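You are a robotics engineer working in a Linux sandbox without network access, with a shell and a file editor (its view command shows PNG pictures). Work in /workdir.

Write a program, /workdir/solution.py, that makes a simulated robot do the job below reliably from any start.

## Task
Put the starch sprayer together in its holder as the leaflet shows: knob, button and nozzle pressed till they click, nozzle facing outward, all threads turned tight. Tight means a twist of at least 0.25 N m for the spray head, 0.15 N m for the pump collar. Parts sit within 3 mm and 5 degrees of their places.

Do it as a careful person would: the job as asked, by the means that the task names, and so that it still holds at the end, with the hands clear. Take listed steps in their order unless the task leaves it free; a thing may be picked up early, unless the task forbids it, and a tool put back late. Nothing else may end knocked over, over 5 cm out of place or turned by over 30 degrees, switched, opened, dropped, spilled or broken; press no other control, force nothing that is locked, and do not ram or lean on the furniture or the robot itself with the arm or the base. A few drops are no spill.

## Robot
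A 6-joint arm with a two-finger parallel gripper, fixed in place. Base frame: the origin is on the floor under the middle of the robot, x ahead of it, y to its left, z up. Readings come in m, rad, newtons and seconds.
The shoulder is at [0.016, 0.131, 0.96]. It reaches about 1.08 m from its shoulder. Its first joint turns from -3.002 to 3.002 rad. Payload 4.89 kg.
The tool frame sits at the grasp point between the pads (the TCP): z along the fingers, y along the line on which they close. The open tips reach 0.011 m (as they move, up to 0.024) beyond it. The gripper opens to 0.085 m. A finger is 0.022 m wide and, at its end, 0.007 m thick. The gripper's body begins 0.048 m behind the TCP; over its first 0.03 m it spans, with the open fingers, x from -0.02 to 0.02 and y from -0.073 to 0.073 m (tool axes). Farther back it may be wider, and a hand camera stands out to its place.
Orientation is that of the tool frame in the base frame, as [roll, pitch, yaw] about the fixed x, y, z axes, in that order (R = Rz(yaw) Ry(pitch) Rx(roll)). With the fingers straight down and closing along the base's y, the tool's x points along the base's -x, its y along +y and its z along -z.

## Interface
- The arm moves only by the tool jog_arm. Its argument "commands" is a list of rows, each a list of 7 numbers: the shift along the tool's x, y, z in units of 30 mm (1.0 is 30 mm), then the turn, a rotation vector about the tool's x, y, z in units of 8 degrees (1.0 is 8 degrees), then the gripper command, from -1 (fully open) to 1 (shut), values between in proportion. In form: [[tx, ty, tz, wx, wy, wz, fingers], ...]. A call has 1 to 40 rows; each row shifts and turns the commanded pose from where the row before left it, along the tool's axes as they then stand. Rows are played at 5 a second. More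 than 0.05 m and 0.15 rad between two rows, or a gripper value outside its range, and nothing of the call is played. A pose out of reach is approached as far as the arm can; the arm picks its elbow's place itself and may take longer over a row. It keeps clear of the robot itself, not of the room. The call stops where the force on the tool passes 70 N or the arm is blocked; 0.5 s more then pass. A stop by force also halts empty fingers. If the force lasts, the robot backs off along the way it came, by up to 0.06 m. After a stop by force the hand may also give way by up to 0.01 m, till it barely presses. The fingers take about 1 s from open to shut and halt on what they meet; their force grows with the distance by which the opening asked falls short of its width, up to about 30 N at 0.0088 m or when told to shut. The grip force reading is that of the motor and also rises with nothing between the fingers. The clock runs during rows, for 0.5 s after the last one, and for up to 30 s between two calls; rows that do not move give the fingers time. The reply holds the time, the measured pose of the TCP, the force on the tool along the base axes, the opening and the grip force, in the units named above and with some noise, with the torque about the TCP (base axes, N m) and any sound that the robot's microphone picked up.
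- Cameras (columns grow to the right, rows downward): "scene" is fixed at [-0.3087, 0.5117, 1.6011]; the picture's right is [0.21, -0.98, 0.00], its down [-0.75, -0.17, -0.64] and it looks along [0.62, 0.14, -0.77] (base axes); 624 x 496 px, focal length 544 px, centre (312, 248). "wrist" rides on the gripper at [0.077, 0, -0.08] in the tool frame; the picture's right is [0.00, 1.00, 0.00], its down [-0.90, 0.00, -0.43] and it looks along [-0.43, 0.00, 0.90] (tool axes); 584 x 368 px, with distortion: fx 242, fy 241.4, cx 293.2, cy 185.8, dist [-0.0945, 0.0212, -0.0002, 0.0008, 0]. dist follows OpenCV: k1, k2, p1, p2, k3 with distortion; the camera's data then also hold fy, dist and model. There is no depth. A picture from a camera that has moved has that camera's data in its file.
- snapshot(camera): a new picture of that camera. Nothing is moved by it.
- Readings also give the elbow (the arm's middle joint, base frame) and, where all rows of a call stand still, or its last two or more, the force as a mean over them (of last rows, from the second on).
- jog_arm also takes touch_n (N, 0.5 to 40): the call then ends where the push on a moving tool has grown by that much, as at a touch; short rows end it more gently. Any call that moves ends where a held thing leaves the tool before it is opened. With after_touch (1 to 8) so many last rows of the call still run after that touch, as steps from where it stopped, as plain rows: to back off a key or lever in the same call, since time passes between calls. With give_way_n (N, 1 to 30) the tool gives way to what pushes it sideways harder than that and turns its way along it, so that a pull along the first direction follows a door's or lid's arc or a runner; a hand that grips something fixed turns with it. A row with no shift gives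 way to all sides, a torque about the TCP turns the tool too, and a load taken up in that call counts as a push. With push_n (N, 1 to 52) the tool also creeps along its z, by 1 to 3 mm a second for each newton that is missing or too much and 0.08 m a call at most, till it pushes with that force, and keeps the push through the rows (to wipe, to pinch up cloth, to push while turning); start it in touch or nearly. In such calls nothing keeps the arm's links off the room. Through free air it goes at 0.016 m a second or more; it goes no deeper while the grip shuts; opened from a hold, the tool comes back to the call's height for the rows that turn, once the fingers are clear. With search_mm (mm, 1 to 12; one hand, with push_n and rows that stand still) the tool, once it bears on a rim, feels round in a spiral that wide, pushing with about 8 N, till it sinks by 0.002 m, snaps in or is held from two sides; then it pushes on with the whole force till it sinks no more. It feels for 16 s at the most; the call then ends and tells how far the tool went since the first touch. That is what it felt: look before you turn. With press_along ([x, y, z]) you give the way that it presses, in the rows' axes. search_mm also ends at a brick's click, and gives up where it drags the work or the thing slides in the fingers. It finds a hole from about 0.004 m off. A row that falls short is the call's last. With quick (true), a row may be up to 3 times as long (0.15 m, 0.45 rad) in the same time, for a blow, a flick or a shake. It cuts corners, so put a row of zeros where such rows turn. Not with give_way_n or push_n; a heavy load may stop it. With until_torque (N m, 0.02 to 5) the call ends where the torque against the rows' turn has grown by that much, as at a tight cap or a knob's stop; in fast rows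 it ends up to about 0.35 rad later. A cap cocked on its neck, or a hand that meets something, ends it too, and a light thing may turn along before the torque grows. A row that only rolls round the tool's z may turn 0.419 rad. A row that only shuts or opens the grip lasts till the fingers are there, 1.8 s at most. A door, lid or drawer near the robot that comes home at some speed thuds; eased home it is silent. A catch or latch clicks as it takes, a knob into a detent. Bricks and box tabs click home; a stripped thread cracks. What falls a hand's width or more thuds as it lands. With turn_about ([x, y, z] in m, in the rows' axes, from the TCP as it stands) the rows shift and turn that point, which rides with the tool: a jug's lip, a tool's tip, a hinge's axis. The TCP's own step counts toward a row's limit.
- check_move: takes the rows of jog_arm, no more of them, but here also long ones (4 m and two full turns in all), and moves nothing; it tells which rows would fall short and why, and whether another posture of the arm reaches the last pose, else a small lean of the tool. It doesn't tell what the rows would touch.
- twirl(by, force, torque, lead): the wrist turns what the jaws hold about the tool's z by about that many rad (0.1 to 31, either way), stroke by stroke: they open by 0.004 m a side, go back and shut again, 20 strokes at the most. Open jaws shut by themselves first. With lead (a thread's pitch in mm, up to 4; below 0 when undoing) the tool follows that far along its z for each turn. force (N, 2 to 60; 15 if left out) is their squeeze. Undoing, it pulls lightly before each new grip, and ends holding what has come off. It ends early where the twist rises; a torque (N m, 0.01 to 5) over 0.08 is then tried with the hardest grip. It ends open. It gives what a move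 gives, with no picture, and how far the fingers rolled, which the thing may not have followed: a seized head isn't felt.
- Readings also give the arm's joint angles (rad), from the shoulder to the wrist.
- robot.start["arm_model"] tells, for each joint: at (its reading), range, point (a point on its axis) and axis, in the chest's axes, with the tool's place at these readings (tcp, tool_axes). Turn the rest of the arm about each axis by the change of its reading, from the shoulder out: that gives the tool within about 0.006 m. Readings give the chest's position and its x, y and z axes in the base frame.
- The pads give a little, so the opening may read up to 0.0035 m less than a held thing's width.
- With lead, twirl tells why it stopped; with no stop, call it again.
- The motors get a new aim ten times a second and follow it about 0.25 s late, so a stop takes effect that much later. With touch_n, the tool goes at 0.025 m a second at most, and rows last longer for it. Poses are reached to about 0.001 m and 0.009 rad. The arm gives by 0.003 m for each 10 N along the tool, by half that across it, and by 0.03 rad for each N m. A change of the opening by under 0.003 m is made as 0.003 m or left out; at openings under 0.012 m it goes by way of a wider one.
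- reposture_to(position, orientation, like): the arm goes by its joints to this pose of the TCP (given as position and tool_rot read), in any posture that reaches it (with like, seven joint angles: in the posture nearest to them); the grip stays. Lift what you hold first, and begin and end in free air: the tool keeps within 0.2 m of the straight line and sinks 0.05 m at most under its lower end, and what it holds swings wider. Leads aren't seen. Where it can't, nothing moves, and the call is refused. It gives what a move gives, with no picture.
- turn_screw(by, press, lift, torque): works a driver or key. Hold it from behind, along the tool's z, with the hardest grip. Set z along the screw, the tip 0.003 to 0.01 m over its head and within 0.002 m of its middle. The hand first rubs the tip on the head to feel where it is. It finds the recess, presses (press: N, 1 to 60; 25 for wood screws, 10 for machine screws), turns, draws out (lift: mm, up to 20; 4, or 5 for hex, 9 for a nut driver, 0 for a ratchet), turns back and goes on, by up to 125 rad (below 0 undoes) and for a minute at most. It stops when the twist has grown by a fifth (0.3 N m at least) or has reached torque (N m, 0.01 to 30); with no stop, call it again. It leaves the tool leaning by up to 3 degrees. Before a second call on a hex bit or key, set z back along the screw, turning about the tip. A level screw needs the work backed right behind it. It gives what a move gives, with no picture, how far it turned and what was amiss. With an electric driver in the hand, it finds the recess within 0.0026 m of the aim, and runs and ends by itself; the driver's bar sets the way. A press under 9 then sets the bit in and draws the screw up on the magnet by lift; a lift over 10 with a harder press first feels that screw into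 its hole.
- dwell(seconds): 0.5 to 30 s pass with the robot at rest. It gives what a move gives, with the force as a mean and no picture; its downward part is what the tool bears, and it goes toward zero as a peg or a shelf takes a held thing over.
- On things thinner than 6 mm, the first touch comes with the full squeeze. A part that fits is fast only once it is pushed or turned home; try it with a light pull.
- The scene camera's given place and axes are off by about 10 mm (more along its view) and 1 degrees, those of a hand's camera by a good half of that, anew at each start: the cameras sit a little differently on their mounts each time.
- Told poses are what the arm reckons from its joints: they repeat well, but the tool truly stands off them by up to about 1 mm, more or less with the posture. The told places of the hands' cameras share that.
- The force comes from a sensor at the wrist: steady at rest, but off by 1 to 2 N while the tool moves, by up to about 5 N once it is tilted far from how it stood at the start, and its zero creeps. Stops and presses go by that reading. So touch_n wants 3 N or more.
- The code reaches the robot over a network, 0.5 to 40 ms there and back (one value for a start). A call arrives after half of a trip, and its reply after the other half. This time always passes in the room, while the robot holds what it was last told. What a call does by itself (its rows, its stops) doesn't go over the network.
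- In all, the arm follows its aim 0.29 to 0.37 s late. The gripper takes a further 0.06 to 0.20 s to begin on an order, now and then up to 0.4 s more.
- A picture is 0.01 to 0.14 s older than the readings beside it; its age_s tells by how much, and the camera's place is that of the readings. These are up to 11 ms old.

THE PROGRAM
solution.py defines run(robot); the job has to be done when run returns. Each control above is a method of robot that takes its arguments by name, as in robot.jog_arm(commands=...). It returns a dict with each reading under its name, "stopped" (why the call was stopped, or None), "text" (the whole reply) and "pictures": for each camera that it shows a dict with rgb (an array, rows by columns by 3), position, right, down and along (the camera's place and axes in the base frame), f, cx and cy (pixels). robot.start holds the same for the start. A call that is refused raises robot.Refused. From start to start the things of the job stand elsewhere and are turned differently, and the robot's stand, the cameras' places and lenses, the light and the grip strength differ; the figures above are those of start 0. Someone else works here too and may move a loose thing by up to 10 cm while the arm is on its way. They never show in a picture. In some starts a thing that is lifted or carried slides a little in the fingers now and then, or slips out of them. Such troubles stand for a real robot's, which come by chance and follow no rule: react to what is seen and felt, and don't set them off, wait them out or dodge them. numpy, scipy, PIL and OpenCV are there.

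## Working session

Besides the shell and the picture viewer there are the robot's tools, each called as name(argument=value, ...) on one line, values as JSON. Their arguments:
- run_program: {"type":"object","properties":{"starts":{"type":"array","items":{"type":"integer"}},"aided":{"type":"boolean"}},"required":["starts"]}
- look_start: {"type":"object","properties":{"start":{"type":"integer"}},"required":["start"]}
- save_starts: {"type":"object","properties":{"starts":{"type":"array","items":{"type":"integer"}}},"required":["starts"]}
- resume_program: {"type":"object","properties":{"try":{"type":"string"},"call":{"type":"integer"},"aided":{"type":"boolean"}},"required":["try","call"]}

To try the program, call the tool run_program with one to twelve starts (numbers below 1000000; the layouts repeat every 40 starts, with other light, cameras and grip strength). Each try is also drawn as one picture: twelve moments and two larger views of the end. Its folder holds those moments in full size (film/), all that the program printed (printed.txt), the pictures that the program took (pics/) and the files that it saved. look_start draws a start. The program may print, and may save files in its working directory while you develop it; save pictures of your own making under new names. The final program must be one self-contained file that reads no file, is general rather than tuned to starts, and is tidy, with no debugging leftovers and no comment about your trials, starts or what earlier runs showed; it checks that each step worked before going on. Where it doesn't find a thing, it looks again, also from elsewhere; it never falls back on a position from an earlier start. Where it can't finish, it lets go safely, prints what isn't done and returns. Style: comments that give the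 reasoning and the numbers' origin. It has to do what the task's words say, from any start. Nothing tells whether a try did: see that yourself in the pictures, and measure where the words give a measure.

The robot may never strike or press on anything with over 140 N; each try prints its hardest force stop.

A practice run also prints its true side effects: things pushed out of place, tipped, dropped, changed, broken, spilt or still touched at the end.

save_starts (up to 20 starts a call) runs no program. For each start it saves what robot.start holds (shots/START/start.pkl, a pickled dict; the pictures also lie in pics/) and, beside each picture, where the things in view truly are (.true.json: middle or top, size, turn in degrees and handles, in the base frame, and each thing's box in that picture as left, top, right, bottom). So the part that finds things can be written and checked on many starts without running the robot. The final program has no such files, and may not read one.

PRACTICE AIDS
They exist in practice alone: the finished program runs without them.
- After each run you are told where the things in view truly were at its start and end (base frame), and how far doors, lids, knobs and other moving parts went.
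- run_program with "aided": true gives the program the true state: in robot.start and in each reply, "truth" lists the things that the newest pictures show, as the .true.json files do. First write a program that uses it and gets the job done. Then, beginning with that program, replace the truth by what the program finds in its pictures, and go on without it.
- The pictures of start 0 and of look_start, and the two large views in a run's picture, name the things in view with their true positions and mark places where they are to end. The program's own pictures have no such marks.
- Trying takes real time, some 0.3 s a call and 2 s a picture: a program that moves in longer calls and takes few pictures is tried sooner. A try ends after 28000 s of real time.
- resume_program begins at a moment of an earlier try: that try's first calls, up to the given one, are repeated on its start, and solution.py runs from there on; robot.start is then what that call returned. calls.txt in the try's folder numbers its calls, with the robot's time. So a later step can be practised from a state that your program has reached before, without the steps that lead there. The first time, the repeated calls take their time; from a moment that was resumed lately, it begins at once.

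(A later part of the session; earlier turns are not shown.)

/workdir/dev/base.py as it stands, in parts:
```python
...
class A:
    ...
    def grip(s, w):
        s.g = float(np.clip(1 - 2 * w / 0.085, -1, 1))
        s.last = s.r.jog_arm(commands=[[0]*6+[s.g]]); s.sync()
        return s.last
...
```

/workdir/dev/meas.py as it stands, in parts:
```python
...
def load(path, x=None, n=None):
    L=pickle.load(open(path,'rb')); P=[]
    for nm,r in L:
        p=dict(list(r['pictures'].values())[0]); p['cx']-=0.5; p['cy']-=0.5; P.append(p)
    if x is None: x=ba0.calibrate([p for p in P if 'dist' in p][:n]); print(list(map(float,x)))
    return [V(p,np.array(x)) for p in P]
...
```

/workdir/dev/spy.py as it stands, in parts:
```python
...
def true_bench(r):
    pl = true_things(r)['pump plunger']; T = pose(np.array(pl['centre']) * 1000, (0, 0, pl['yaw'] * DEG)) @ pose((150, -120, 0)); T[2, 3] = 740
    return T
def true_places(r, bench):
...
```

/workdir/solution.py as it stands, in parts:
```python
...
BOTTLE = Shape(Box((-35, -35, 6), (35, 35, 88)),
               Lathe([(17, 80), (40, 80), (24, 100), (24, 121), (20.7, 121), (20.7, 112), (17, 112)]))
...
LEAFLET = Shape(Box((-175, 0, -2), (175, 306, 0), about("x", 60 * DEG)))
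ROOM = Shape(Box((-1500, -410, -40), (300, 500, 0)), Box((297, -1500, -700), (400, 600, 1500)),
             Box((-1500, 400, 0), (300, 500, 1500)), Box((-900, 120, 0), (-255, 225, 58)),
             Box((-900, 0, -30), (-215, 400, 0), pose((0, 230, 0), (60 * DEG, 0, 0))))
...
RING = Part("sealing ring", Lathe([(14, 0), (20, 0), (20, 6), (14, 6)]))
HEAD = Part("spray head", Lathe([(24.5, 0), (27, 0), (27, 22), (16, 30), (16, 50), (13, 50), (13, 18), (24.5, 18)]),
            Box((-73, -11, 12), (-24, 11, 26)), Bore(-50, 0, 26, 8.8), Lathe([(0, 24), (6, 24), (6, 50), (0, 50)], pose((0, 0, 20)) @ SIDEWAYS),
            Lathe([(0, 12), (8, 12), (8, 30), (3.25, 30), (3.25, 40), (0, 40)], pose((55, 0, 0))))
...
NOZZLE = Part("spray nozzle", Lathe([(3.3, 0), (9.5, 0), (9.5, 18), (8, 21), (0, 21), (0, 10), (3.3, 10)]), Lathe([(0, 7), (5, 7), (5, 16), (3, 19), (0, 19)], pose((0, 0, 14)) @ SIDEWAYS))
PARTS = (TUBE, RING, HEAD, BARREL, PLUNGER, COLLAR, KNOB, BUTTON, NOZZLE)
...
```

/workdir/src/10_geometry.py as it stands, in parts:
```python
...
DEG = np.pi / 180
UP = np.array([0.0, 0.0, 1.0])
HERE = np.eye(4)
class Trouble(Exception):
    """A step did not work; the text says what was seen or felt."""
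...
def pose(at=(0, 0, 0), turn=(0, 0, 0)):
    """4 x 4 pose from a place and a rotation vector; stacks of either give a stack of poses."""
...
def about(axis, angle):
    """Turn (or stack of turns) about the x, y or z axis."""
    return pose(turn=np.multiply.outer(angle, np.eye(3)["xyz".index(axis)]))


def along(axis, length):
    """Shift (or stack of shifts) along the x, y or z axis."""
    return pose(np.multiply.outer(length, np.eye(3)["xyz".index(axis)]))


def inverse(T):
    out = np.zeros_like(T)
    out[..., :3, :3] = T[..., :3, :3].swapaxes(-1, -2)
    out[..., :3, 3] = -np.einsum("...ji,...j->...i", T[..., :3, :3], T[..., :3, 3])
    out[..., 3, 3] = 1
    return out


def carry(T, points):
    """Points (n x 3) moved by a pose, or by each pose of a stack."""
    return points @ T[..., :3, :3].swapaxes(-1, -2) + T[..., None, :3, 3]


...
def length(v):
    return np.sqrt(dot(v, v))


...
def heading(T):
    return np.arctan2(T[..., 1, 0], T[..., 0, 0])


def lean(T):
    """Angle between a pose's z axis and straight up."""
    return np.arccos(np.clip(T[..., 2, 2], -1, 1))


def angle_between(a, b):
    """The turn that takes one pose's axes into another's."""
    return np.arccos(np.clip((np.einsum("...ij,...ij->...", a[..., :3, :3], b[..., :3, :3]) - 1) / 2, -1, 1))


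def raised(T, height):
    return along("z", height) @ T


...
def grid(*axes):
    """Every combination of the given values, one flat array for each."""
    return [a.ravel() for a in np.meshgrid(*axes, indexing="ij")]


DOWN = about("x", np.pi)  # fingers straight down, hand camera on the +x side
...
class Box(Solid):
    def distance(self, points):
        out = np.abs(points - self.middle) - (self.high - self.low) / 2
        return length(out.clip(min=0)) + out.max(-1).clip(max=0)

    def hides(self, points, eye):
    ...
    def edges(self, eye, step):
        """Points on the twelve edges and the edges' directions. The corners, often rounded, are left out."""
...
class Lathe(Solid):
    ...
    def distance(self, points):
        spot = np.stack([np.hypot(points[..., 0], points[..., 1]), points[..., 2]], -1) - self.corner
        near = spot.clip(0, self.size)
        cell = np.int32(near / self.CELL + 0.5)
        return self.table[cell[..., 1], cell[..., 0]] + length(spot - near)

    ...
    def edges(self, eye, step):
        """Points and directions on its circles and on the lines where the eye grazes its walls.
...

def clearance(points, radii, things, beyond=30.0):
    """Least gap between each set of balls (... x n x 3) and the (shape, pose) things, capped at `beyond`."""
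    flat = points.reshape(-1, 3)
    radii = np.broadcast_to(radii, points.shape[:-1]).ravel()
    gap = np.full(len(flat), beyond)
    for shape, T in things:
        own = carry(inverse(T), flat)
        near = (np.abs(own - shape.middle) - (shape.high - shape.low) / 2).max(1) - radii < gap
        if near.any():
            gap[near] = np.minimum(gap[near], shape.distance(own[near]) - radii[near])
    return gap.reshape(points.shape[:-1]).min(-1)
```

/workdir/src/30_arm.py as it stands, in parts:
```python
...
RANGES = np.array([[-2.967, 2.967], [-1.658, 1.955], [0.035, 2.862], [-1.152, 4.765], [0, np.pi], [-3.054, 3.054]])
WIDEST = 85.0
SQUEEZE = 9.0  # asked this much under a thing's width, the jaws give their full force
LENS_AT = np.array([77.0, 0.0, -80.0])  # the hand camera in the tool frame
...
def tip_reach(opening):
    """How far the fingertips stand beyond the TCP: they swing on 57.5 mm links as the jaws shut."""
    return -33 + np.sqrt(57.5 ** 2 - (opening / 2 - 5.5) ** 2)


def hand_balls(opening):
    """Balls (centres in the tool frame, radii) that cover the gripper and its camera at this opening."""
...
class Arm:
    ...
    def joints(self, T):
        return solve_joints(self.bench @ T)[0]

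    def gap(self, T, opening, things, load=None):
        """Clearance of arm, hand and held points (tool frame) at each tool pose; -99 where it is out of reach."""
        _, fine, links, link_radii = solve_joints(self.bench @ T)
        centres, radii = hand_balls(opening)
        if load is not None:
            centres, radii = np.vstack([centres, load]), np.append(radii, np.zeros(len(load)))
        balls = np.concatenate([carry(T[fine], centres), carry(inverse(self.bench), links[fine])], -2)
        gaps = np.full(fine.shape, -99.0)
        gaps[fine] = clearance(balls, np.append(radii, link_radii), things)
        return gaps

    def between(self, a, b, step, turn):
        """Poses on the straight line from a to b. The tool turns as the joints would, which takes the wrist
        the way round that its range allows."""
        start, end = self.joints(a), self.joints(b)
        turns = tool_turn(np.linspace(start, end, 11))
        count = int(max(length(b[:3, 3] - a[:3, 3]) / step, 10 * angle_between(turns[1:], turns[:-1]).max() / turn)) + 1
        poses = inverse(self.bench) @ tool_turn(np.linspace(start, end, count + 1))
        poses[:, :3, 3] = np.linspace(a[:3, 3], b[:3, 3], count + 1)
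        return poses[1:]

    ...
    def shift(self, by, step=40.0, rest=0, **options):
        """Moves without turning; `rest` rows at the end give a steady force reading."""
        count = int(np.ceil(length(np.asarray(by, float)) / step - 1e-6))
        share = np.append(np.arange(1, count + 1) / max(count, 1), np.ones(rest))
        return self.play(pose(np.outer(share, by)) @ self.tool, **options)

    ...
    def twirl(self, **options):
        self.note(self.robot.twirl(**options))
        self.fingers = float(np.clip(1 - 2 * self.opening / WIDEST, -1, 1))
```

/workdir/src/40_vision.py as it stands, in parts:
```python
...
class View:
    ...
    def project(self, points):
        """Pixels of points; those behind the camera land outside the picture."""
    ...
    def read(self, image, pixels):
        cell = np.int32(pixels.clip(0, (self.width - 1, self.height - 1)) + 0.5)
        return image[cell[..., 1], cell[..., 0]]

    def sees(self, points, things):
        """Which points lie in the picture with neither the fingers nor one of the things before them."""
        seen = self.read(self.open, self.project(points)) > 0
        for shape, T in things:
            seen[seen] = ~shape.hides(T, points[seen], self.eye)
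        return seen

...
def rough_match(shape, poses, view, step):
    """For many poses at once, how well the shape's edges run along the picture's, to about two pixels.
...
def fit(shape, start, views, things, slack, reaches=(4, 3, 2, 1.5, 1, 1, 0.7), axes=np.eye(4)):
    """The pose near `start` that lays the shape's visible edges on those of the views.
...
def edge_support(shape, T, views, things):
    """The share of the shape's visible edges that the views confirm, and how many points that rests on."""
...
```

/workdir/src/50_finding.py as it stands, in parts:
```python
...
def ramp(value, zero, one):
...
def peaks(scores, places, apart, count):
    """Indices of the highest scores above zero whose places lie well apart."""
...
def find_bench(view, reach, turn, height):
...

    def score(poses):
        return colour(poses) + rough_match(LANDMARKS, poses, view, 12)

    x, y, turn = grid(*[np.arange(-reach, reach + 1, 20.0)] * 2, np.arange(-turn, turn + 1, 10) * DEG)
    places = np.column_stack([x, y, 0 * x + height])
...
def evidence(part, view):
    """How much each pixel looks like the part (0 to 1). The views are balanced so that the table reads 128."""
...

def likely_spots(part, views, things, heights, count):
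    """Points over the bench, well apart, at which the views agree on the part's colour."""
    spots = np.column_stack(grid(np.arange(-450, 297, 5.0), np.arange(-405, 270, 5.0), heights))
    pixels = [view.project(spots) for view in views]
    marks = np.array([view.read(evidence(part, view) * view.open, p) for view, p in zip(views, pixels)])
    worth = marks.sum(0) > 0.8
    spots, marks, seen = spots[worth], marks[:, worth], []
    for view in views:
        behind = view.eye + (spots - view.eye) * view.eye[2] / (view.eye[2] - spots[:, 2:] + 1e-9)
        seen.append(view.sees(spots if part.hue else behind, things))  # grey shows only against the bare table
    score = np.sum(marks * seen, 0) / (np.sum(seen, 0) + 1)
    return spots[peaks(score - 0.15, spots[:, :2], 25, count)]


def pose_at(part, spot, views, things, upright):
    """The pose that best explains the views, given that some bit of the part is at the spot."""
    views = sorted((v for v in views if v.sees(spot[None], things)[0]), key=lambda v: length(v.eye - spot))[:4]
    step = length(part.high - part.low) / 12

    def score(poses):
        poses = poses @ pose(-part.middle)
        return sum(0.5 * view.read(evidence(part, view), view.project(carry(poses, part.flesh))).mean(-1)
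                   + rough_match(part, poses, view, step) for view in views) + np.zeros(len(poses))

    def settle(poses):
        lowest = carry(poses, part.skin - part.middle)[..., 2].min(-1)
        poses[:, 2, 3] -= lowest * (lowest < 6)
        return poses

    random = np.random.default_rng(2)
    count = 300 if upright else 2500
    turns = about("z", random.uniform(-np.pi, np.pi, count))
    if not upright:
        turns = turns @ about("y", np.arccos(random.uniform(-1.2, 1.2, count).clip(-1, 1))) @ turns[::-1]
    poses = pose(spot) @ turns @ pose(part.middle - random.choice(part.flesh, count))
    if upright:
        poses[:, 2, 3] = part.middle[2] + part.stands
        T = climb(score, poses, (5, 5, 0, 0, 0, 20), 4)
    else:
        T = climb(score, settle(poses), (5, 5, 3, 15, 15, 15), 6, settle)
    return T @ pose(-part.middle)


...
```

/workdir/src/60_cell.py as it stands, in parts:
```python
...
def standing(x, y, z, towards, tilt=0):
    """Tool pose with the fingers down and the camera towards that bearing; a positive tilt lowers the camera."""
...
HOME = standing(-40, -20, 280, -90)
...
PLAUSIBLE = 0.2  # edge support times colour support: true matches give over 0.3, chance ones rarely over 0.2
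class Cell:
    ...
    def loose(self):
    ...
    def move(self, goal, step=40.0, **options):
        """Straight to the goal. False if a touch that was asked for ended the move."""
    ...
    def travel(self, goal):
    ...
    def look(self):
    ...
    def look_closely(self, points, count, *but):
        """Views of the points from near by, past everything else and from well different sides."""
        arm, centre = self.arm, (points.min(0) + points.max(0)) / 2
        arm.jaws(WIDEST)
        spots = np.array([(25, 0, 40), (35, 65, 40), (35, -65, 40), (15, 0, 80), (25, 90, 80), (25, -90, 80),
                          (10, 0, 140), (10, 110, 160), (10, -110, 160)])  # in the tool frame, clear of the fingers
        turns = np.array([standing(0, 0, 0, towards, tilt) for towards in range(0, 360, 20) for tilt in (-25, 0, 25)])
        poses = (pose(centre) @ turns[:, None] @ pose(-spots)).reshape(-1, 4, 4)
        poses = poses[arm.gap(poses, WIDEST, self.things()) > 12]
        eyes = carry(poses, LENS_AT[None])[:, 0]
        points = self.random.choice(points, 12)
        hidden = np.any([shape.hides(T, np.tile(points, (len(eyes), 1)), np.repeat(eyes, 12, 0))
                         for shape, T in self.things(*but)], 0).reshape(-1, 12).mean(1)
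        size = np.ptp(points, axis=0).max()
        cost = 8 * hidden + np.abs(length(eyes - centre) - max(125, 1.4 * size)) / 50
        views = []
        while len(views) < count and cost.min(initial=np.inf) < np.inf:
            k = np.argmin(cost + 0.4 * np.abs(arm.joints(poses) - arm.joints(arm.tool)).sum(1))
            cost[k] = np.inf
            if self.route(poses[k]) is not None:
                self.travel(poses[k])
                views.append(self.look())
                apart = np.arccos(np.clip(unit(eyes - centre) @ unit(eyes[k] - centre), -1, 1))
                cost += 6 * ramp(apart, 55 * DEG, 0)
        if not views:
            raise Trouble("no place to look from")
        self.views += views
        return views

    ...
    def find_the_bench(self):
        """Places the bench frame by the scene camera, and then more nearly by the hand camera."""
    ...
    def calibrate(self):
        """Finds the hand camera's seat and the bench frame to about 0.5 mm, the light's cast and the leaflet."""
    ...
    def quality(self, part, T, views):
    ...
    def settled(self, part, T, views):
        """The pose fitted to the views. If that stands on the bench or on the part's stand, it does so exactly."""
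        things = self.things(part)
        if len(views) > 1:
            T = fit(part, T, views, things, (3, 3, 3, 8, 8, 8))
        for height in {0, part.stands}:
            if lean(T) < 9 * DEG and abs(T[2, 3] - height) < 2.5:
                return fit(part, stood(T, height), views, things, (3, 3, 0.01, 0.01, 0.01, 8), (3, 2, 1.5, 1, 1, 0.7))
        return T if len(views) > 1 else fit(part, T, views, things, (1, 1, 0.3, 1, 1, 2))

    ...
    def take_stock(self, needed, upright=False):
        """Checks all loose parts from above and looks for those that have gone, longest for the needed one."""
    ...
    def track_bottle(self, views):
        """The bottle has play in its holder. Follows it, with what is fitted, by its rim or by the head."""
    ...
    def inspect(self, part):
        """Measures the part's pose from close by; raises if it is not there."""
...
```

```bash
cd /workdir; cat > src/70_plans.py <<'E'


# ---------------------------------------------------------------- choosing how to take a part and put it down
# Costs have no unit: 1 is about as unwelcome as a 30 degree tilt of the hand, or 4 mm of room instead of plenty.

@dataclass
class Grasp:
    tool: np.ndarray  # the tool's pose in the part's axes
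    width: float
    opening: float  # of the jaws on the way in
    back: float  # the length of that way, along the fingers
    cost: float


@dataclass
class Goals:
    """Poses in which a part may be let go, what each costs, and from how high it has to be lowered there."""
    poses: np.ndarray
    costs: np.ndarray
    lowered: float


def squared(part, T):
    """A round part's pose spun so that its y axis lies level, or along the bench's if it stands on end."""
    if not part.round:
        return T
    return T @ about("z", np.arctan2(T[2, 1], T[2, 0]) if abs(T[2, 2]) < 0.999 else -heading(T) * np.sign(T[2, 2]))


def ways_to_hold(part, hold, T):
    """Tool poses in the part's axes for one hold on the part at T, cheapest first, and their costs."""
    side, tilt, bite, aside, flip = grid(np.multiply(hold.sides, DEG), np.arange(-180, 180, 10) * DEG,
                                         (3, 5, 8, 12), (0, -4, 4, -7.5, 7.5), (0, np.pi) if hold.shift else (0,))
    contact = about("z", side) @ pose((0, hold.shift, hold.height))
    G = (contact @ DOWN @ about("y", tilt) @ along("x", aside) @ along("z", bite - tip_reach(hold.width))
         @ about("z", flip))
    slant, slope = lean(T @ G @ DOWN), np.abs((T @ G)[:, 2, 1])
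    lever = length(((T @ contact)[:, :3, 3] - carry(T, part.middle[None]))[:, :2])
    costs = (np.abs(tilt) / (45 * DEG) + (slant / (35 * DEG)) ** 2 + 6 * slope + np.abs(bite - hold.bite) / 4
             + np.abs(aside) / 3 + lever / 25 + 0.5 * part.holds.index(hold))
    order = [k for k in np.argsort(costs, kind="stable") if slant[k] < 72 * DEG and slope[k] < 0.4]
    return G[order], costs[order]


def strain(arm, tools):
    """The cost of a wrist near the end of its roll."""
    return 2 * ramp(np.abs(arm.joints(tools)[..., 5]), 2.6, 3)


def placing(arm, part, grip, width, goals, things, start):
    """The cheapest way to bring a part, held at `grip` in the tool frame, to one of the goals:
    its cost, the tool's pose there and the opening that lets go. None if there is none."""
    tools = goals.poses @ inverse(grip)
    slant = lean(tools @ DOWN)
    costs = goals.costs + (slant / (45 * DEG)) ** 2 + strain(arm, tools)
    costs += 0.15 * np.abs(arm.joints(tools) - arm.joints(start)).sum(1)
    costs[(slant > 100 * DEG) | (np.abs(tools[:, 2, 1]) > 0.45)] = np.inf
    opening = width + 7
    checks = [(tools, width, 0.3, 0), (tools, opening, 0.3, 1), (raised(tools, goals.lowered / 2), width, 2, 1),
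              (raised(tools, goals.lowered), width, 4, 1), (tools @ along("z", -30), opening, 4, 1)]
    for poses, jaws, least, weight in checks:
        left = np.flatnonzero(costs < np.inf)
        if not len(left):
            return None
        gaps = arm.gap(poses[left], jaws, things)
        costs[left] += np.where(gaps > least, weight * 2 / (np.abs(gaps) + 1), np.inf)
    best = np.argmin(costs)
    return (costs[best], tools[best], opening) if costs[best] < np.inf else None


def way_in_costs(arm, part, T, G, width, opening, back, things):
    """What it costs to reach each of the grasps G, close on the part and lift it out; infinite if it can't be."""
    def own_gap(G, opening):
        centres, radii = hand_balls(opening)
        return clearance(carry(G, centres), radii, [(part, HERE)])

    costs = np.where(own_gap(G, width) > -1.3, strain(arm, T @ G), np.inf)
    pressed = min(0, clearance(carry(T, part.skin), 0, things)) - 1.5  # it touches whatever it stands on or in
    stages = [(0, 0, width), (0, 0, opening), (10, 0, opening), (back, 0, opening),
              (back, 25, opening), (back, 60, opening), (back, 110, opening)]
    least = np.full(len(G), 30.0)
    for out, up, jaws in stages:
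        left = np.flatnonzero(costs < np.inf)
        tools = raised(T @ G[left] @ along("z", -out), up)
        gaps = arm.gap(tools, jaws, things)
        if jaws > width:
            gaps = np.minimum(gaps, own_gap(inverse(T) @ tools, jaws))
        gaps[clearance(carry(tools @ inverse(G[left]), part.skin), 0, things) < pressed] = -1
        least[left] = np.minimum(least[left], gaps)
        costs[least < 1] = np.inf
    return costs + 4 / np.abs(least).clip(min=1)


def choose_grasp(arm, part, T, goals, things):
    """The cheapest grasp on the part at T from which it can be brought to one of the goals, or None."""
    best = None
    for back in (25, 80):
        for hold in part.holds:
            G, costs = ways_to_hold(part, hold, T)
            for first in range(0, len(G), 200):
                if best and costs[first] > best.cost - 1.5:  # the room about the hand and the goal always add that
                    break
                batch = slice(first, first + 200)
                openings = hold.width + np.array([18, 11, 6])
                options = costs[batch] + np.array([way_in_costs(arm, part, T, G[batch], hold.width, opening, back, things)
                                                   for opening in openings])
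                for k in np.argsort(options.min(0))[:25]:
                    cost, tool = options[:, k].min(), G[first + k]
                    if cost > (best.cost - 1 if best else 1e9):
                        break
                    end = placing(arm, part, inverse(tool), hold.width, goals, things, T @ tool)
                    if end and (not best or cost + end[0] < best.cost):
                        best = Grasp(tool, hold.width, openings[np.argmin(options[:, k])], back, cost + end[0])
        if best:
            return best
    return None


def seat(step, places):
    """Where the step's part belongs. The head starts 5 degrees round, since tight is just over two turns on."""
    x, y, z = carry(places[step.onto], np.array([step.mouth]))[0]
    turn = {HEAD: 5 * DEG, NOZZLE: heading(places[step.onto])}.get(step.part, 0)
    return pose((x, y, z - step.depth), turn * UP)


def seat_goals(step, places):
    lowest = 0 if step.clicks else step.rests
    height, spin = grid(np.linspace(lowest, step.loose, 14 if step.loose > lowest else 1),
                        np.arange(0, 360, 15) * DEG if step.part.round else [0])
    return Goals(raised(seat(step, places), height) @ about("z", spin), (0.6 if step.clicks else 0.2) * height,
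                 step.depth + 15)


def bench_goals(part, tip, things):
    """Poses, tipped by this angle, at the roomiest spots of the bench's free front."""
    spots = np.column_stack(grid(np.arange(-160, 161, 20.0), np.arange(-330, -129, 20.0), [20]))
    room = clearance(spots[:, None], 0, [(shape, T) for shape, T in things if shape is not ROOM], 130)
    spots = spots[peaks(room - length(spots - (0, -220, 20)) / 10 + 50, spots, 90, 2)]
    turn, spin = grid(np.arange(0, 360, 20) * DEG, np.arange(0, 360, 10) * DEG if np.sin(tip) > 0.5 else [0])
    poses = (pose(spots)[:, None] @ about("z", turn) @ about("y", tip) @ about("z", spin) @ pose(-part.middle))
    poses = poses.reshape(-1, 4, 4)
    poses = raised(poses, -carry(poses, part.skin)[..., 2].min(1))
    height = carry(poses, part.middle[None])[:, 0, 2]
    return Goals(poses, (height - height.min()) / 4, 30)  # the lower it lies, the surer it stays
E
cat > src/80_job.py <<'E'


# ---------------------------------------------------------------- the job

class Job(Cell):
    def __init__(self, robot):
        super().__init__(robot)
        self.fast = set()  # parts whose click was heard or whose tightness was felt

    # -- handling

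    def approach(self, goal, step):
        """The last stretch, gently. False if the hand or its load touched something."""
        return self.move(goal, step, touch_n=5)

    def back_off(self, distance=30):
        self.arm.shift(-distance * self.arm.tool[:3, 2], step=15)

    def pick(self, part, grasp):
        arm = self.arm
        self.travel(self.places[part] @ grasp.tool @ along("z", -grasp.back))
        arm.jaws(grasp.opening)
        # Someone may have moved it while the arm was on its way.
        T, view = self.places[part], self.look()
        if view.sees(carry(T, part.flesh), self.things(part)).mean() > 0.5:
            seen = self.settled(part, T, [view])
            if self.quality(part, seen, [view]) < 0.7 * PLAUSIBLE or length(seen[:3, 3] - T[:3, 3]) > 5:
                self.views = []
                raise Trouble(f"the {part.name} is not under the hand as expected")
            T = self.places[part] = pose((seen[:3, 3] - T[:3, 3]) * (1, 1, 0)) @ T
        tool = T @ grasp.tool
        self.move(tool @ along("z", 5 - grasp.back))
        self.views = []
        if not self.approach(tool, 5) and length(tool[:3, 3] - arm.tool[:3, 3]) > 1.5:
            self.back_off(grasp.back)
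            raise Trouble(f"the fingers met something on their way to the {part.name}")
        arm.jaws(max(0, grasp.width - SQUEEZE - 1))
        if not -4.5 < arm.opening - grasp.width < 2:  # the pads give by up to 3.5 mm
            width = arm.opening
            arm.jaws(grasp.opening)
            self.back_off(grasp.back)
            self.unsure.add(part)
            raise Trouble(f"the jaws shut to {width:.0f} mm on the {part.name}, not to {grasp.width:.0f} mm")
        self.held, self.width = part, arm.opening
        self.grip = inverse(arm.tool) @ self.places.pop(part)
        self.grip[1, 3] = inverse(grasp.tool)[1, 3]  # closing has centred it
        self.move(tool @ along("z", -grasp.back), 12)

    def check_grip(self):
        """Measures how the part sits in the hand: it may have slid along the pads or swung between them."""
        part, view, tool = self.held, self.look(), self.arm.tool
        pivot = tool @ along("z", tip_reach(self.width) - 5)
        x, z, swing = grid(np.arange(-6, 7, 2.0), np.arange(-4, 13, 2.0), np.r_[-12:13:3, -90:91:7.5] * DEG)
        poses = pivot @ pose(np.column_stack([x, 0 * x, z])) @ about("y", swing) @ inverse(pivot) @ tool @ self.grip
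        guess = poses[np.argmax(likeness(part, poses, [view]))]
        slack = (2, 0.3, 2, 1, 4, 1 if part.round else 4)
        options = [fit(part, T, [view], [], slack, (3, 2, 1.5, 1, 1, 0.7), tool) for T in (tool @ self.grip, guess)]
        plain, slid = (edge_support(part, T, [view], [])[0] for T in options)
        self.grip = inverse(tool) @ options[slid > plain + 0.06]

    def over(self, goals):
        """Brings the held part over the best of the goals. Gives the tool's pose there and the opening to let go."""
        part, plan = self.held, None
        for again in (False, True):
            plan = placing(self.arm, part, self.grip, self.width, goals, self.things(), self.arm.tool)
            if plan is None:
                raise Trouble(f"as it sits in the hand, the {part.name} can't be put there")
            goal = plan[1] @ self.grip
            above = raised(plan[1], goals.lowered - max(0, goal[2, 3] - goals.poses[:, 2, 3].min()))
            if again and angle_between(above, self.arm.tool) < 20 * DEG:
                self.move(above)
            else:
                self.travel(above)
            if not again:
                self.check_grip()
        return plan[1:]

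    def let_go(self, opening):
        part, self.held = self.held, None
        self.places[part] = self.arm.tool @ self.grip
        self.arm.jaws(opening)
        self.back_off()
        self.views = []

    def put_down(self, goals):
        part = self.held
        tool, opening = self.over(goals)
        self.move(raised(tool, 10))
        self.approach(raised(tool, -1), 2)
        self.let_go(opening)
        self.unsure.add(part)

    def restage(self, part, may_clear=True):
        """Puts a part down where there is room, as near upright as it can be brought; or clears what is in its way."""
        T, things = self.places[part], self.things(part)
        for tip in (0, 90 * DEG, 180 * DEG):
            goals = bench_goals(part, tip, things)
            grasp = choose_grasp(self.arm, part, T, goals, things)
            if grasp:
                print(f"moving the {part.name} to a free spot")
                self.pick(part, grasp)
                self.put_down(goals)
                return
        neighbours = [other for other in self.loose() if other in self.places and other is not part and may_clear]
        for other in sorted(neighbours, key=lambda other: length(self.places[other][:3, 3] - T[:3, 3]))[:3]:
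            things = self.things(part, other)
            if choose_grasp(self.arm, part, T, bench_goals(part, min(lean(T), 90 * DEG), things), things):
                self.inspect(other)
                return self.restage(other, False)
        raise Trouble(f"the hand can't get at the {part.name}")

    def make_room(self):
        """The head, once on, overhangs the holder. Moves away the parts that it would shield."""
        built = {shape: T for shape, T in self.places.items() if shape not in self.loose()}
        for step in STEPS[len(self.done):]:
            T = self.places.get(step.part)
            if HEAD in built and T is not None and length(T[:2, 3]) < 140:
                grasp = choose_grasp(self.arm, step.part, T, seat_goals(step, built), list(built.items()))
                if grasp is None or grasp.cost > 7:
                    self.inspect(step.part)
                    self.restage(step.part)
            built[step.part] = seat(step, built)

    # -- fitting

    def push(self, limit, floor, zero):
        """Presses down in small steps till there is a click, `limit` newtons are reached or the tool is down at
        `floor`; then takes the load off again, so that the arm doesn't spring forward. True if it clicked."""
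        arm, clicks = self.arm, self.arm.clicks
        while arm.clicks == clicks and arm.force[2] - zero < limit and arm.tool[2, 3] > floor:
            arm.shift(-1.5 * UP, rest=2)
        arm.shift(UP * max(0.5, arm.force[2] - zero - 2) / STIFFNESS, rest=2)
        return arm.clicks > clicks

    def insert(self, step):
        """Lowers the held part into its place. If it catches on the rim, tries again a little to each side."""
        arm, part = self.arm, step.part
        tool, opening = self.over(seat_goals(step, self.places))
        end = (tool @ self.grip)[2, 3] - seat(step, self.places)[2, 3]  # how far over its seat it is to be let go
        clear = step.depth - end + 3
        arm.shift((0, 0, 0), rest=3)
        zero, clicks = arm.force[2], arm.clicks
        sides = [(0, 0)] + [(radius, k * 2 * np.pi / count) for radius, count in ((1.3, 5), (2.6, 8)) for k in range(count)]
        for radius, bearing in sides:
            aim = pose((radius * np.cos(bearing), radius * np.sin(bearing), 0)) @ tool
            for _ in range(2):  # the joints stop up to a millimetre short; the second go takes that out
                self.move(raised(aim, clear), 8)
            self.approach(raised(aim, max(-1, step.rests - end - 2)), 1.5 if step.clicks else 3)
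            short = arm.tool[2, 3] - tool[2, 3] + end  # of the seat
            if short < max(end, step.rests) + 2.5 or arm.clicks > clicks:
                break
            arm.shift(UP * (clear + end - short + 2), step=8)
        else:
            raise Trouble(f"the {part.name} catches {short:.0f} mm over its seat")
        if step.clicks:
            if arm.clicks > clicks or self.push(30, tool[2, 3] - (4 if end < 1 else 1), zero):
                self.fast.add(part)
        else:
            arm.shift(UP * max(0, arm.force[2] - zero - 1) / STIFFNESS)
        self.let_go(opening)
        self.places[part] = raised(seat(step, self.places), step.rests * (part not in self.fast and not step.clicks))

    def from_above(self, point, opening, beyond):
        """Brings the open or shut fingertips straight down to just over the point; gives the tool's pose at it."""
        tools = pose(point + UP * tip_reach(beyond)) @ about("z", np.arange(0, 360, 10) * DEG) @ DOWN
        gaps = self.arm.gap(raised(tools, 2), opening, self.things())
        tool = tools[np.argmin(np.abs(self.arm.joints(tools)[:, 5]) + 20 / gaps.clip(min=0.01))]
        self.arm.jaws(opening)
        self.travel(raised(tool, 25))
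        return tool

    def screw(self, step):
        arm, part, hold = self.arm, step.part, step.part.holds[0]
        T = self.places[part]
        tool = self.from_above(carry(T, np.array([[0, 0, hold.height - hold.bite]]))[0], hold.width + 12, hold.width)
        self.move(raised(tool, 20))
        if self.approach(tool, 5):
            for _ in range(3):
                arm.twirl(by=2 * np.pi * (step.rests / step.pitch + 0.5), force=20, torque=step.torque, lead=step.pitch)
                if "torque" in arm.stopped:
                    self.fast.add(part)
                    break
            self.places[part] = raised(T, seat(step, self.places)[2, 3] - T[2, 3])
        arm.jaws(hold.width + 14)
        self.back_off()

    def press(self, step):
        """Presses a part that is already started with the shut fingertips."""
        arm, part = self.arm, step.part
        tool = self.from_above(carry(self.places[part], np.array([[0, 0, part.high[2]]]))[0], 0, 0)
        self.move(raised(tool, 6))
        arm.shift((0, 0, 0), rest=3)
        zero = arm.force[2]
        self.approach(raised(tool, -1), 1.5)
        if self.push(38 if step.clicks else 10, tool[2, 3] - step.depth - 4, zero):
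            self.fast.add(part)
        self.back_off()
        self.places[part] = raised(self.places[part], seat(step, self.places)[2, 3] - self.places[part][2, 3])

    def misfit(self, step):
        """How far the part is from its seat: sideways at the mouth, upward, and its lean."""
        T, home = self.places[step.part], seat(step, self.places)
        mouth = np.array([[0, 0, min(step.depth, step.part.high[2])]])
        off = (carry(T, mouth) - carry(home, mouth))[0]
        return length(off[:2]), off[2], lean(T)

    def advance(self, step):
        """Looks at the step's part and does the next thing that it needs. True once it is fitted."""
        part = step.part
        self.inspect(part)
        aside, high, tilt = self.misfit(step)
        if aside < 4 and -4 < high < max(step.rests, step.loose) + 3 and tilt < 15 * DEG:
            needs_force = step.clicks or step.pitch
            if (part in self.fast or not needs_force) and aside < 3 and abs(high) < 2.5 and tilt < 6 * DEG:
                self.places[part] = raised(self.places[part], -high)
                return True
            self.screw(step) if step.pitch else self.press(step)
            return False
        self.fast.discard(part)
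        self.places[part] = squared(part, self.places[part])
        grasp = choose_grasp(self.arm, part, self.places[part], seat_goals(step, self.places), self.things(part))
        if grasp:
            self.pick(part, grasp)
            self.insert(step)
        else:
            self.restage(part)
        return False

    def recover(self, part):
        """After trouble: empties the hand gently and sees where everything is now."""
        if self.held:
            held = self.held
            for tip in (0, 90 * DEG, 180 * DEG):
                goals = bench_goals(held, tip, self.things())
                if placing(self.arm, held, self.grip, self.width, goals, self.things(), self.arm.tool):
                    self.put_down(goals)
                    break
        if part:
            self.take_stock([part])

    def fit_part(self, step):
        troubled = False
        for _ in range(16):
            try:
                if troubled:
                    self.recover(step.part)
                    troubled = False
                if step.part is HEAD and length(self.places.get(HEAD, HOME)[:2, 3]) > 10:
                    self.make_room()
                if self.advance(step):
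                    self.done.append(step.part)
                    print(f"the {step.part.name} is fitted")
                    return
            except Trouble as trouble:
                print(trouble)
                troubled = True
        raise Trouble(f"the {step.part.name} would not go home")

    def assemble(self):
        self.find_the_bench()
        self.calibrate()
        self.take_stock(PARTS, upright=True)
        self.track_bottle(self.look_closely(RIM.edges(HERE, UP * 500, 10)[0], 2, BOTTLE))
        for step in STEPS:
            self.fit_part(step)

    def finish(self):
        """Leaves the hand empty and clear."""
        try:
            self.recover(None)
            self.travel(HOME)
        except Trouble as trouble:
            print(trouble)


def run(robot):
    job = Job(robot)
    try:
        job.assemble()
    except (Trouble, robot.Refused) as trouble:
        print(trouble)
    job.finish()
    missing = [part.name for part in PARTS if part not in job.done]
    print("not done: " + ", ".join(missing) if missing else "the sprayer is put together")
E
python - <<'E'
s=open('/workdir/src/30_arm.py').read()
s=s.replace("WIDEST = 85.0\n","STIFFNESS = 2.0  # N for each mm that a press is ordered beyond the touch\nWIDEST = 85.0\n")
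open('/workdir/src/30_arm.py','w').write(s)
s=open('/workdir/src/50_finding.py').read()
s=s.replace('''    step = length(part.high - part.low) / 12

    def score(poses):
        poses = poses @ pose(-part.middle)
        return sum(0.5 * view.read(evidence(part, view), view.project(carry(poses, part.flesh))).mean(-1)
                   + rough_match(part, poses, view, step) for view in views) + np.zeros(len(poses))
''','''
    def score(poses):
        return likeness(part, poses @ pose(-part.middle), views)
''')
s=s.replace('''def likely_spots(''','''def likeness(part, poses, views):
    """For many poses at once, how well the views show the part there by its colour and its edges."""
    step = length(part.high - part.low) / 12
    return sum((0.5 * view.read(evidence(part, view), view.project(carry(poses, part.flesh))).mean(-1)
                + rough_match(part, poses, view, step) for view in views), np.zeros(len(poses)))


def likely_spots(''')
open('/workdir/src/50_finding.py','w').write(s)
s=open('/workdir/src/60_cell.py').read()
s=s.replace('''            T = fit(part, T, views, things, (3, 3, 3, 8, 8, 8))
''','''            T = fit(part, T, views, things, (3, 3, 3, 8, 8, 8))
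        if part is RING and lean(T) > 90 * DEG:  # it is the same either way up
            T = T @ pose(2 * RING.middle) @ DOWN
''')
open('/workdir/src/60_cell.py','w').write(s)
E
cat > tmp/b1.py <<'E'
exec(open('/workdir/dev/off.py').read())
class R: pass
for s in [int(a) for a in sys.argv[1:]] or range(40):
    d=pickle.load(open(f'shots/{s}/start.pkl','rb')); tr={'truth':json.load(open(f'shots/{s}/pics/000_scene.true.json'))['things']}
    r=R(); r.start=d; job=Job(r); job.arm.bench=true_bench(tr); job.places.update(true_places(tr,job.arm.bench))
    job.places[LEAFLET]={13:pose((21,177,0)),15:pose((-19,185,0),(0,0,-5.4*DEG))}.get(s,pose((20,219,0)))
    o=f'{s:2d}'; t=time.time()
    for st in STEPS:
        p=st.part; T=squared(p,job.places[p]); g=choose_grasp(job.arm,p,T,seat_goals(st,job.places),job.things(p))
        if g: o+=f' {p.name.split()[1][:4]} {g.cost:4.1f}/{lean(T@g.tool@DOWN)/DEG:2.0f}/{g.opening-g.width:2.0f}'
        else: o+=f' {p.name.split()[1][:4]} NONE      '
        job.places[p]=seat(st,job.places)
    print(o,'%.0fs'%(time.time()-t),flush=True)
E
python tmp/b1.py 0 1 5 8
```

```text
 0 tube  4.3/ 0/18 ring  5.6/ 0/11 head  3.1/10/18 barr  2.5/10/18 plun  1.4/10/18 coll  3.6/10/18 knob  2.3/10/18 butt  1.6/ 0/18 nozz  1.6/ 0/18 107s
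 1 tube  4.9/10/18 ring  5.6/ 0/11 head  3.5/10/18 barr  2.1/ 0/18 plun  1.0/ 0/18 coll  2.8/ 0/18 knob  1.4/ 0/18 butt  1.5/ 0/18 nozz  2.0/ 0/18 130s
 5 tube  4.3/ 0/18 ring  5.6/ 0/11 head  2.8/ 0/18 barr  2.1/ 0/18 plun  1.0/ 0/18 coll  5.9/30/18 knob  1.5/ 0/18 butt  1.4/ 0/18 nozz  1.9/ 0/18 97s
 8 tube  5.5/10/18 ring  5.6/ 0/11 head  3.2/ 0/18 barr  2.1/ 0/18 plun  1.0/ 0/18 coll  2.8/ 0/18 knob  1.5/ 0/18 butt  8.2/10/18 nozz  1.7/ 0/18 130s
```

```bash
cd /workdir; python - <<'E'
s=open('/workdir/src/10_geometry.py').read()
a=s.index('def clearance(')
s=s[:a]+'''def clearance(points, radii, things, beyond=30.0):
    """Least gap between each set of balls (... x n x 3) and the (shape, pose) things, capped at `beyond`."""
    sets = points.reshape(-1, *points.shape[-2:])
    middles = sets.mean(1)
    sizes = (length(sets - middles[:, None]) + radii).max(1, initial=0)
    gaps = np.full(len(sets), float(beyond))
    for shape, T in things:
        for solid in shape.solids:
            back = solid.back @ inverse(T)
            near = solid.distance(carry(back, middles)) - sizes < gaps
            if near.any():
                gaps[near] = np.minimum(gaps[near], (solid.distance(carry(back, sets[near])) - radii).min(1))
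    return gaps.reshape(points.shape[:-2])
'''
s=s.replace('''        out = np.abs(points - self.middle) - (self.high - self.low) / 2
        return length(out.clip(min=0)) + out.max(-1).clip(max=0)''','''        out = np.abs(points - self.middle) - (self.high - self.low) / 2
        inside = np.maximum(np.maximum(out[..., 0], out[..., 1]), out[..., 2])
        return length(np.maximum(out, 0)) + np.minimum(inside, 0)''')
open('/workdir/src/10_geometry.py','w').write(s)
s=open('/workdir/src/30_arm.py').read()
a=s.index('        centres, radii = hand_balls(opening)\n        if load'); b=s.index('    def between')
s=s[:a]+'''        centres, radii = hand_balls(opening)
        low = centres[:, 2] > -30  # the fingers come near most things, the rest seldom
        gaps = [clearance(carry(inverse(self.bench), links[fine]), link_radii, things)]
        gaps += [clearance(carry(T[fine], centres[some]), radii[some], things) for some in (low, ~low)]
        if len(load):
            gaps.append(clearance(carry(T[fine], load), 0, things))
        least = np.full(fine.shape, -99.0)
        least[fine] = np.min(gaps, 0)
        return least

'''+s[b:]
s=s.replace("def gap(self, T, opening, things, load=None)","def gap(self, T, opening, things, load=())")
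open('/workdir/src/30_arm.py','w').write(s)
s=open('/workdir/src/70_plans.py').read()
s=s.replace("costs = (np.abs(tilt) / (45 * DEG) + (slant","costs = (np.abs(tilt) / (45 * DEG) + (np.abs(tilt) > DEG) + (slant")
a=s.index('def choose_grasp('); b=s.index('def seat(')
s=s[:a]+'''def choose_grasp(arm, part, T, goals, things):
    """A cheap grasp on the part at T from which it can be brought to one of the goals, or None."""
    best, enough = None, np.inf
    for back, hold in ((back, hold) for back in (25, 80) for hold in part.holds):
        if best and best.back < back:
            break
        G, costs = ways_to_hold(part, hold, T)
        fits = workable(goals.poses[None] @ G[:, None]).any(1)
        G, costs = G[fits], costs[fits]
        for first in range(0, len(G), 72):
            if costs[first] > enough:
                break
            batch, openings = slice(first, first + 72), hold.width + np.array([18, 11, 6])
            options = costs[batch] + way_in_costs(arm, part, T, G[batch], hold.width, openings, back, things)
            for k in np.argsort(options.min(0))[:12]:
                cost, tool = options[:, k].min(), G[first + k]
                if cost > (best.cost if best else 1e9):
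                    break
                end = placing(arm, part, inverse(tool), hold.width, goals, things, T @ tool)
                if end and (not best or cost + end[0] < best.cost):
                    best = Grasp(tool, hold.width, openings[np.argmin(options[:, k])], back, cost + end[0])
                    enough = costs[first + k] + 0.4 * (best.cost - costs[first + k])  # others will hardly do better
    return best


'''+s[b:]
s=s.replace("        fits = workable(goals.poses[None] @ G[:, None]).any(1)\n","        fits = workable(goals.poses[:, 2, :3] @ G[:, :3, :3]).any(1)\n")
s=s.replace('''def placing(''','''def workable(up):
    """Whether, with "up" lying like this in the tool's axes, the fingers neither point up nor close from below."""
    return (up[..., 2] < 0.1) & (np.abs(up[..., 1]) < 0.4)


def placing(''')
s=s.replace("costs[(slant > 100 * DEG) | (np.abs(tools[:, 2, 1]) > 0.45)] = np.inf","costs[~workable(tools[:, 2, :3])] = np.inf")
a=s.index('def way_in_costs('); b=s.index('def choose_grasp(')
s=s[:a]+'''def way_in_costs(arm, part, T, G, width, openings, back, things):
    """For each of the openings, what it costs to reach each of the grasps G, close on the part and lift it out."""
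    centres, radii = hand_balls(width)
    fine = clearance(carry(G, centres), radii, [(part, HERE)]) > -1.3
    fine[fine] = arm.gap(T @ G[fine], width, things) > 1
    stages = ((0, 0), (10, 0), (back, 0), (back, 25), (back, 60), (back, 110))  # back along the fingers, then up
    tools = np.array([raised(T @ G[fine] @ along("z", -out), up) for out, up in stages])
    load = clearance(carry(tools @ inverse(G[fine]), part.skin), 0, things)
    free = load.min(0) > load[0].clip(max=0) - 1.5  # it may touch whatever it stands on or in
    gaps = np.zeros((len(openings), len(G)))
    fine[fine] = free
    for k, opening in enumerate(openings):
        gaps[k, fine] = arm.gap(tools[:, free], opening, things + [(part, T)]).min(0)
    return np.where(gaps > 1, 4 / gaps.clip(min=1) + strain(arm, T @ G), np.inf)


'''+s[b:]
open('/workdir/src/70_plans.py','w').write(s)
E
export OMP_NUM_THREADS=1 OPENBLAS_NUM_THREADS=1; python -m cProfile -s tottime tmp/b1.py 0 1 5 8 | head -24
```

```text
 0 tube  4.3/ 0/18 ring  5.6/ 0/11 head  4.1/10/18 barr  3.5/10/18 plun  2.4/10/18 coll  3.9/10/18 knob  2.6/10/18 butt  1.6/ 0/18 nozz  1.5/ 0/18 18s
 1 tube  5.6/ 0/18 ring  5.6/ 0/11 head  4.5/10/18 barr  2.1/ 0/18 plun  1.0/ 0/18 coll  2.5/ 0/18 knob  1.1/ 0/18 butt  1.5/ 0/18 nozz  1.8/ 0/18 22s
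 5 tube  4.3/ 0/18 ring  5.6/ 0/11 head  2.8/ 0/18 barr  2.1/ 0/18 plun  1.0/ 0/18 coll  6.2/30/18 knob  1.2/ 0/18 butt  1.5/ 0/18 nozz  1.8/ 0/18 13s
 8 tube  6.5/10/18 ring  5.6/ 0/11 head  3.2/ 0/18 barr  2.1/ 0/18 plun  1.0/ 0/18 coll  2.4/ 0/18 knob  1.2/ 0/18 butt  9.2/10/18 nozz  1.5/ 0/18 19s
         36709799 function calls (36693599 primitive calls) in 72.855 seconds

   Ordered by: internal time

   ncalls  tottime  percall  cumtime  percall filename:lineno(function)
   385969   11.440    0.000   20.797    0.000 10_geometry.py:155(distance)
   922229    9.927    0.000   10.173    0.000 10_geometry.py:47(carry)
   510659    7.424    0.000   10.940    0.000 10_geometry.py:116(distance)
  1795958    6.204    0.000    6.204    0.000 {built-in method numpy._core._multiarray_umath.c_einsum}
    25390    5.336    0.000   58.062    0.002 10_geometry.py:236(clearance)
  1034760    4.217    0.000    4.217    0.000 {method 'reduce' of 'numpy.ufunc' objects}
   796735    3.284    0.000    6.455    0.000 10_geometry.py:39(inverse)
   429041    3.264    0.000    3.264    0.000 _methods.py:98(_clip)
   424594    1.848    0.000    2.107    0.000 shape_base.py:380(stack)
       36    1.816    0.050   72.226    2.006 70_plans.py:92(choose_grasp)
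   934958    1.687    0.000    8.750    0.000 10_geometry.py:56(length)
    12853    1.567    0.000    4.576    0.000 30_arm.py:15(solve_joints)
   999223    1.262    0.000    7.323    0.000 10_geometry.py:52(dot)
   796735    1.096    0.000    1.442    0.000 numeric.py:98(zeros_like)
       68    1.022    0.015    1.698    0.025 70_plans.py:30(ways_to_hold)
```

```bash
cd /workdir; python - <<'E'
s=open('/workdir/src/70_plans.py').read()
s=s.replace("    best, enough = None, np.inf\n","    best, enough, ends = None, np.inf, {}\n")
s=s.replace('''                end = placing(arm, part, inverse(tool), hold.width, goals, things, T @ tool)
''','''                key = np.round(inverse(tool)[:3, 2 * part.round:] + 0.001, 1).tobytes()  # a round part's spin is free
                if key not in ends:
                    ends[key] = placing(arm, inverse(tool), hold.width, goals, things)
                end = ends[key]
''')
s=s.replace("def placing(arm, part, grip, width, goals, things, start):","def placing(arm, grip, width, goals, things):").replace("arm.joints(start)","arm.joints(arm.tool)")
open('/workdir/src/70_plans.py','w').write(s)
s=open('/workdir/src/80_job.py').read()
s=s.replace("placing(self.arm, part, self.grip, self.width, goals, self.things(), self.arm.tool)","placing(self.arm, self.grip, self.width, goals, self.things())").replace("placing(self.arm, held, self.grip, self.width, goals, self.things(), self.arm.tool)","placing(self.arm, self.grip, self.width, goals, self.things())")
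open('/workdir/src/80_job.py','w').write(s)
E
cat > tmp/b2.py <<'E'
exec(open('/workdir/dev/off.py').read())
class R: pass
s=0
d=pickle.load(open(f'shots/{s}/start.pkl','rb')); tr={'truth':json.load(open(f'shots/{s}/pics/000_scene.true.json'))['things']}
r=R(); r.start=d; job=Job(r); job.arm.bench=true_bench(tr); job.places.update(true_places(tr,job.arm.bench)); job.places[LEAFLET]=pose((20,219,0))
for z in (30,120,200,260):
  for xy in ((0,0),(-150,120),(61,126)):
    T=np.array([standing(*xy,z,h) for h in range(0,360,60)]); print(z,xy,job.arm.gap(T,30,job.things()).round(), job.arm.joints(T)[0])
E
python tmp/b2.py;  python tmp/b1.py 0 1
```

```text
30 (0, 0) [-22. -24. -24. -22. -24. -24.] [ 1.22  0.9   1.25  2.15  1.57 -1.92]
30 (-150, 120) [-26. -26. -26. -26. -26. -26.] [ 1.43  1.18  0.67  1.85  1.57 -1.71]
30 (61, 126) [-8. -7. -8. -8. -7. -8.] [ 1.2   1.3   0.42  1.72  1.57 -1.94]
120 (0, 0) [-7. -7. -7. -7. -7. -7.] [ 1.22  0.79  1.2   1.98  1.57 -1.92]
120 (-150, 120) [10. 10. 10. 10. 10. 10.] [ 1.43  1.11  0.58  1.69  1.57 -1.71]
120 (61, 126) [-99. -99. -99. -99. -99. -99.] [ 1.2   1.27  0.26  1.53  1.57 -1.94]
200 (0, 0) [30. 30. 30. 30. 30. 30.] [ 1.22  0.72  1.1   1.82  1.57 -1.92]
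200 (-150, 120) [30. 30. 30. 30. 30. 30.] [ 1.43  1.1   0.39  1.5   1.57 -1.71]
200 (61, 126) [-99. -99. -99. -99. -99. -99.] [ 1.2   1.3   0.    1.3   1.57 -1.94]
260 (0, 0) [30. 30. 30. 30. 30. 30.] [ 1.22  0.69  1.    1.69  1.57 -1.92]
260 (-150, 120) [-99. -99. -99. -99. -99. -99.] [ 1.43  1.22  0.    1.22  1.57 -1.71]
260 (61, 126) [-99. -99. -99. -99. -99. -99.] [ 1.2   1.23  0.    1.23  1.57 -1.94]
 0 tube  4.5/ 0/18 ring  5.9/ 0/11 head  4.4/10/18 barr  3.7/10/18 plun  2.6/10/18 coll  4.2/10/18 knob  2.8/10/18 butt  1.8/ 0/18 nozz  1.8/ 0/18 6s
 1 tube  5.7/ 0/18 ring  5.7/ 0/11 head  4.1/10/18 barr  2.2/ 0/18 plun  1.1/ 0/18 coll  2.5/ 0/18 knob  1.1/ 0/18 butt  1.6/ 0/18 nozz  1.6/ 0/18 6s
```

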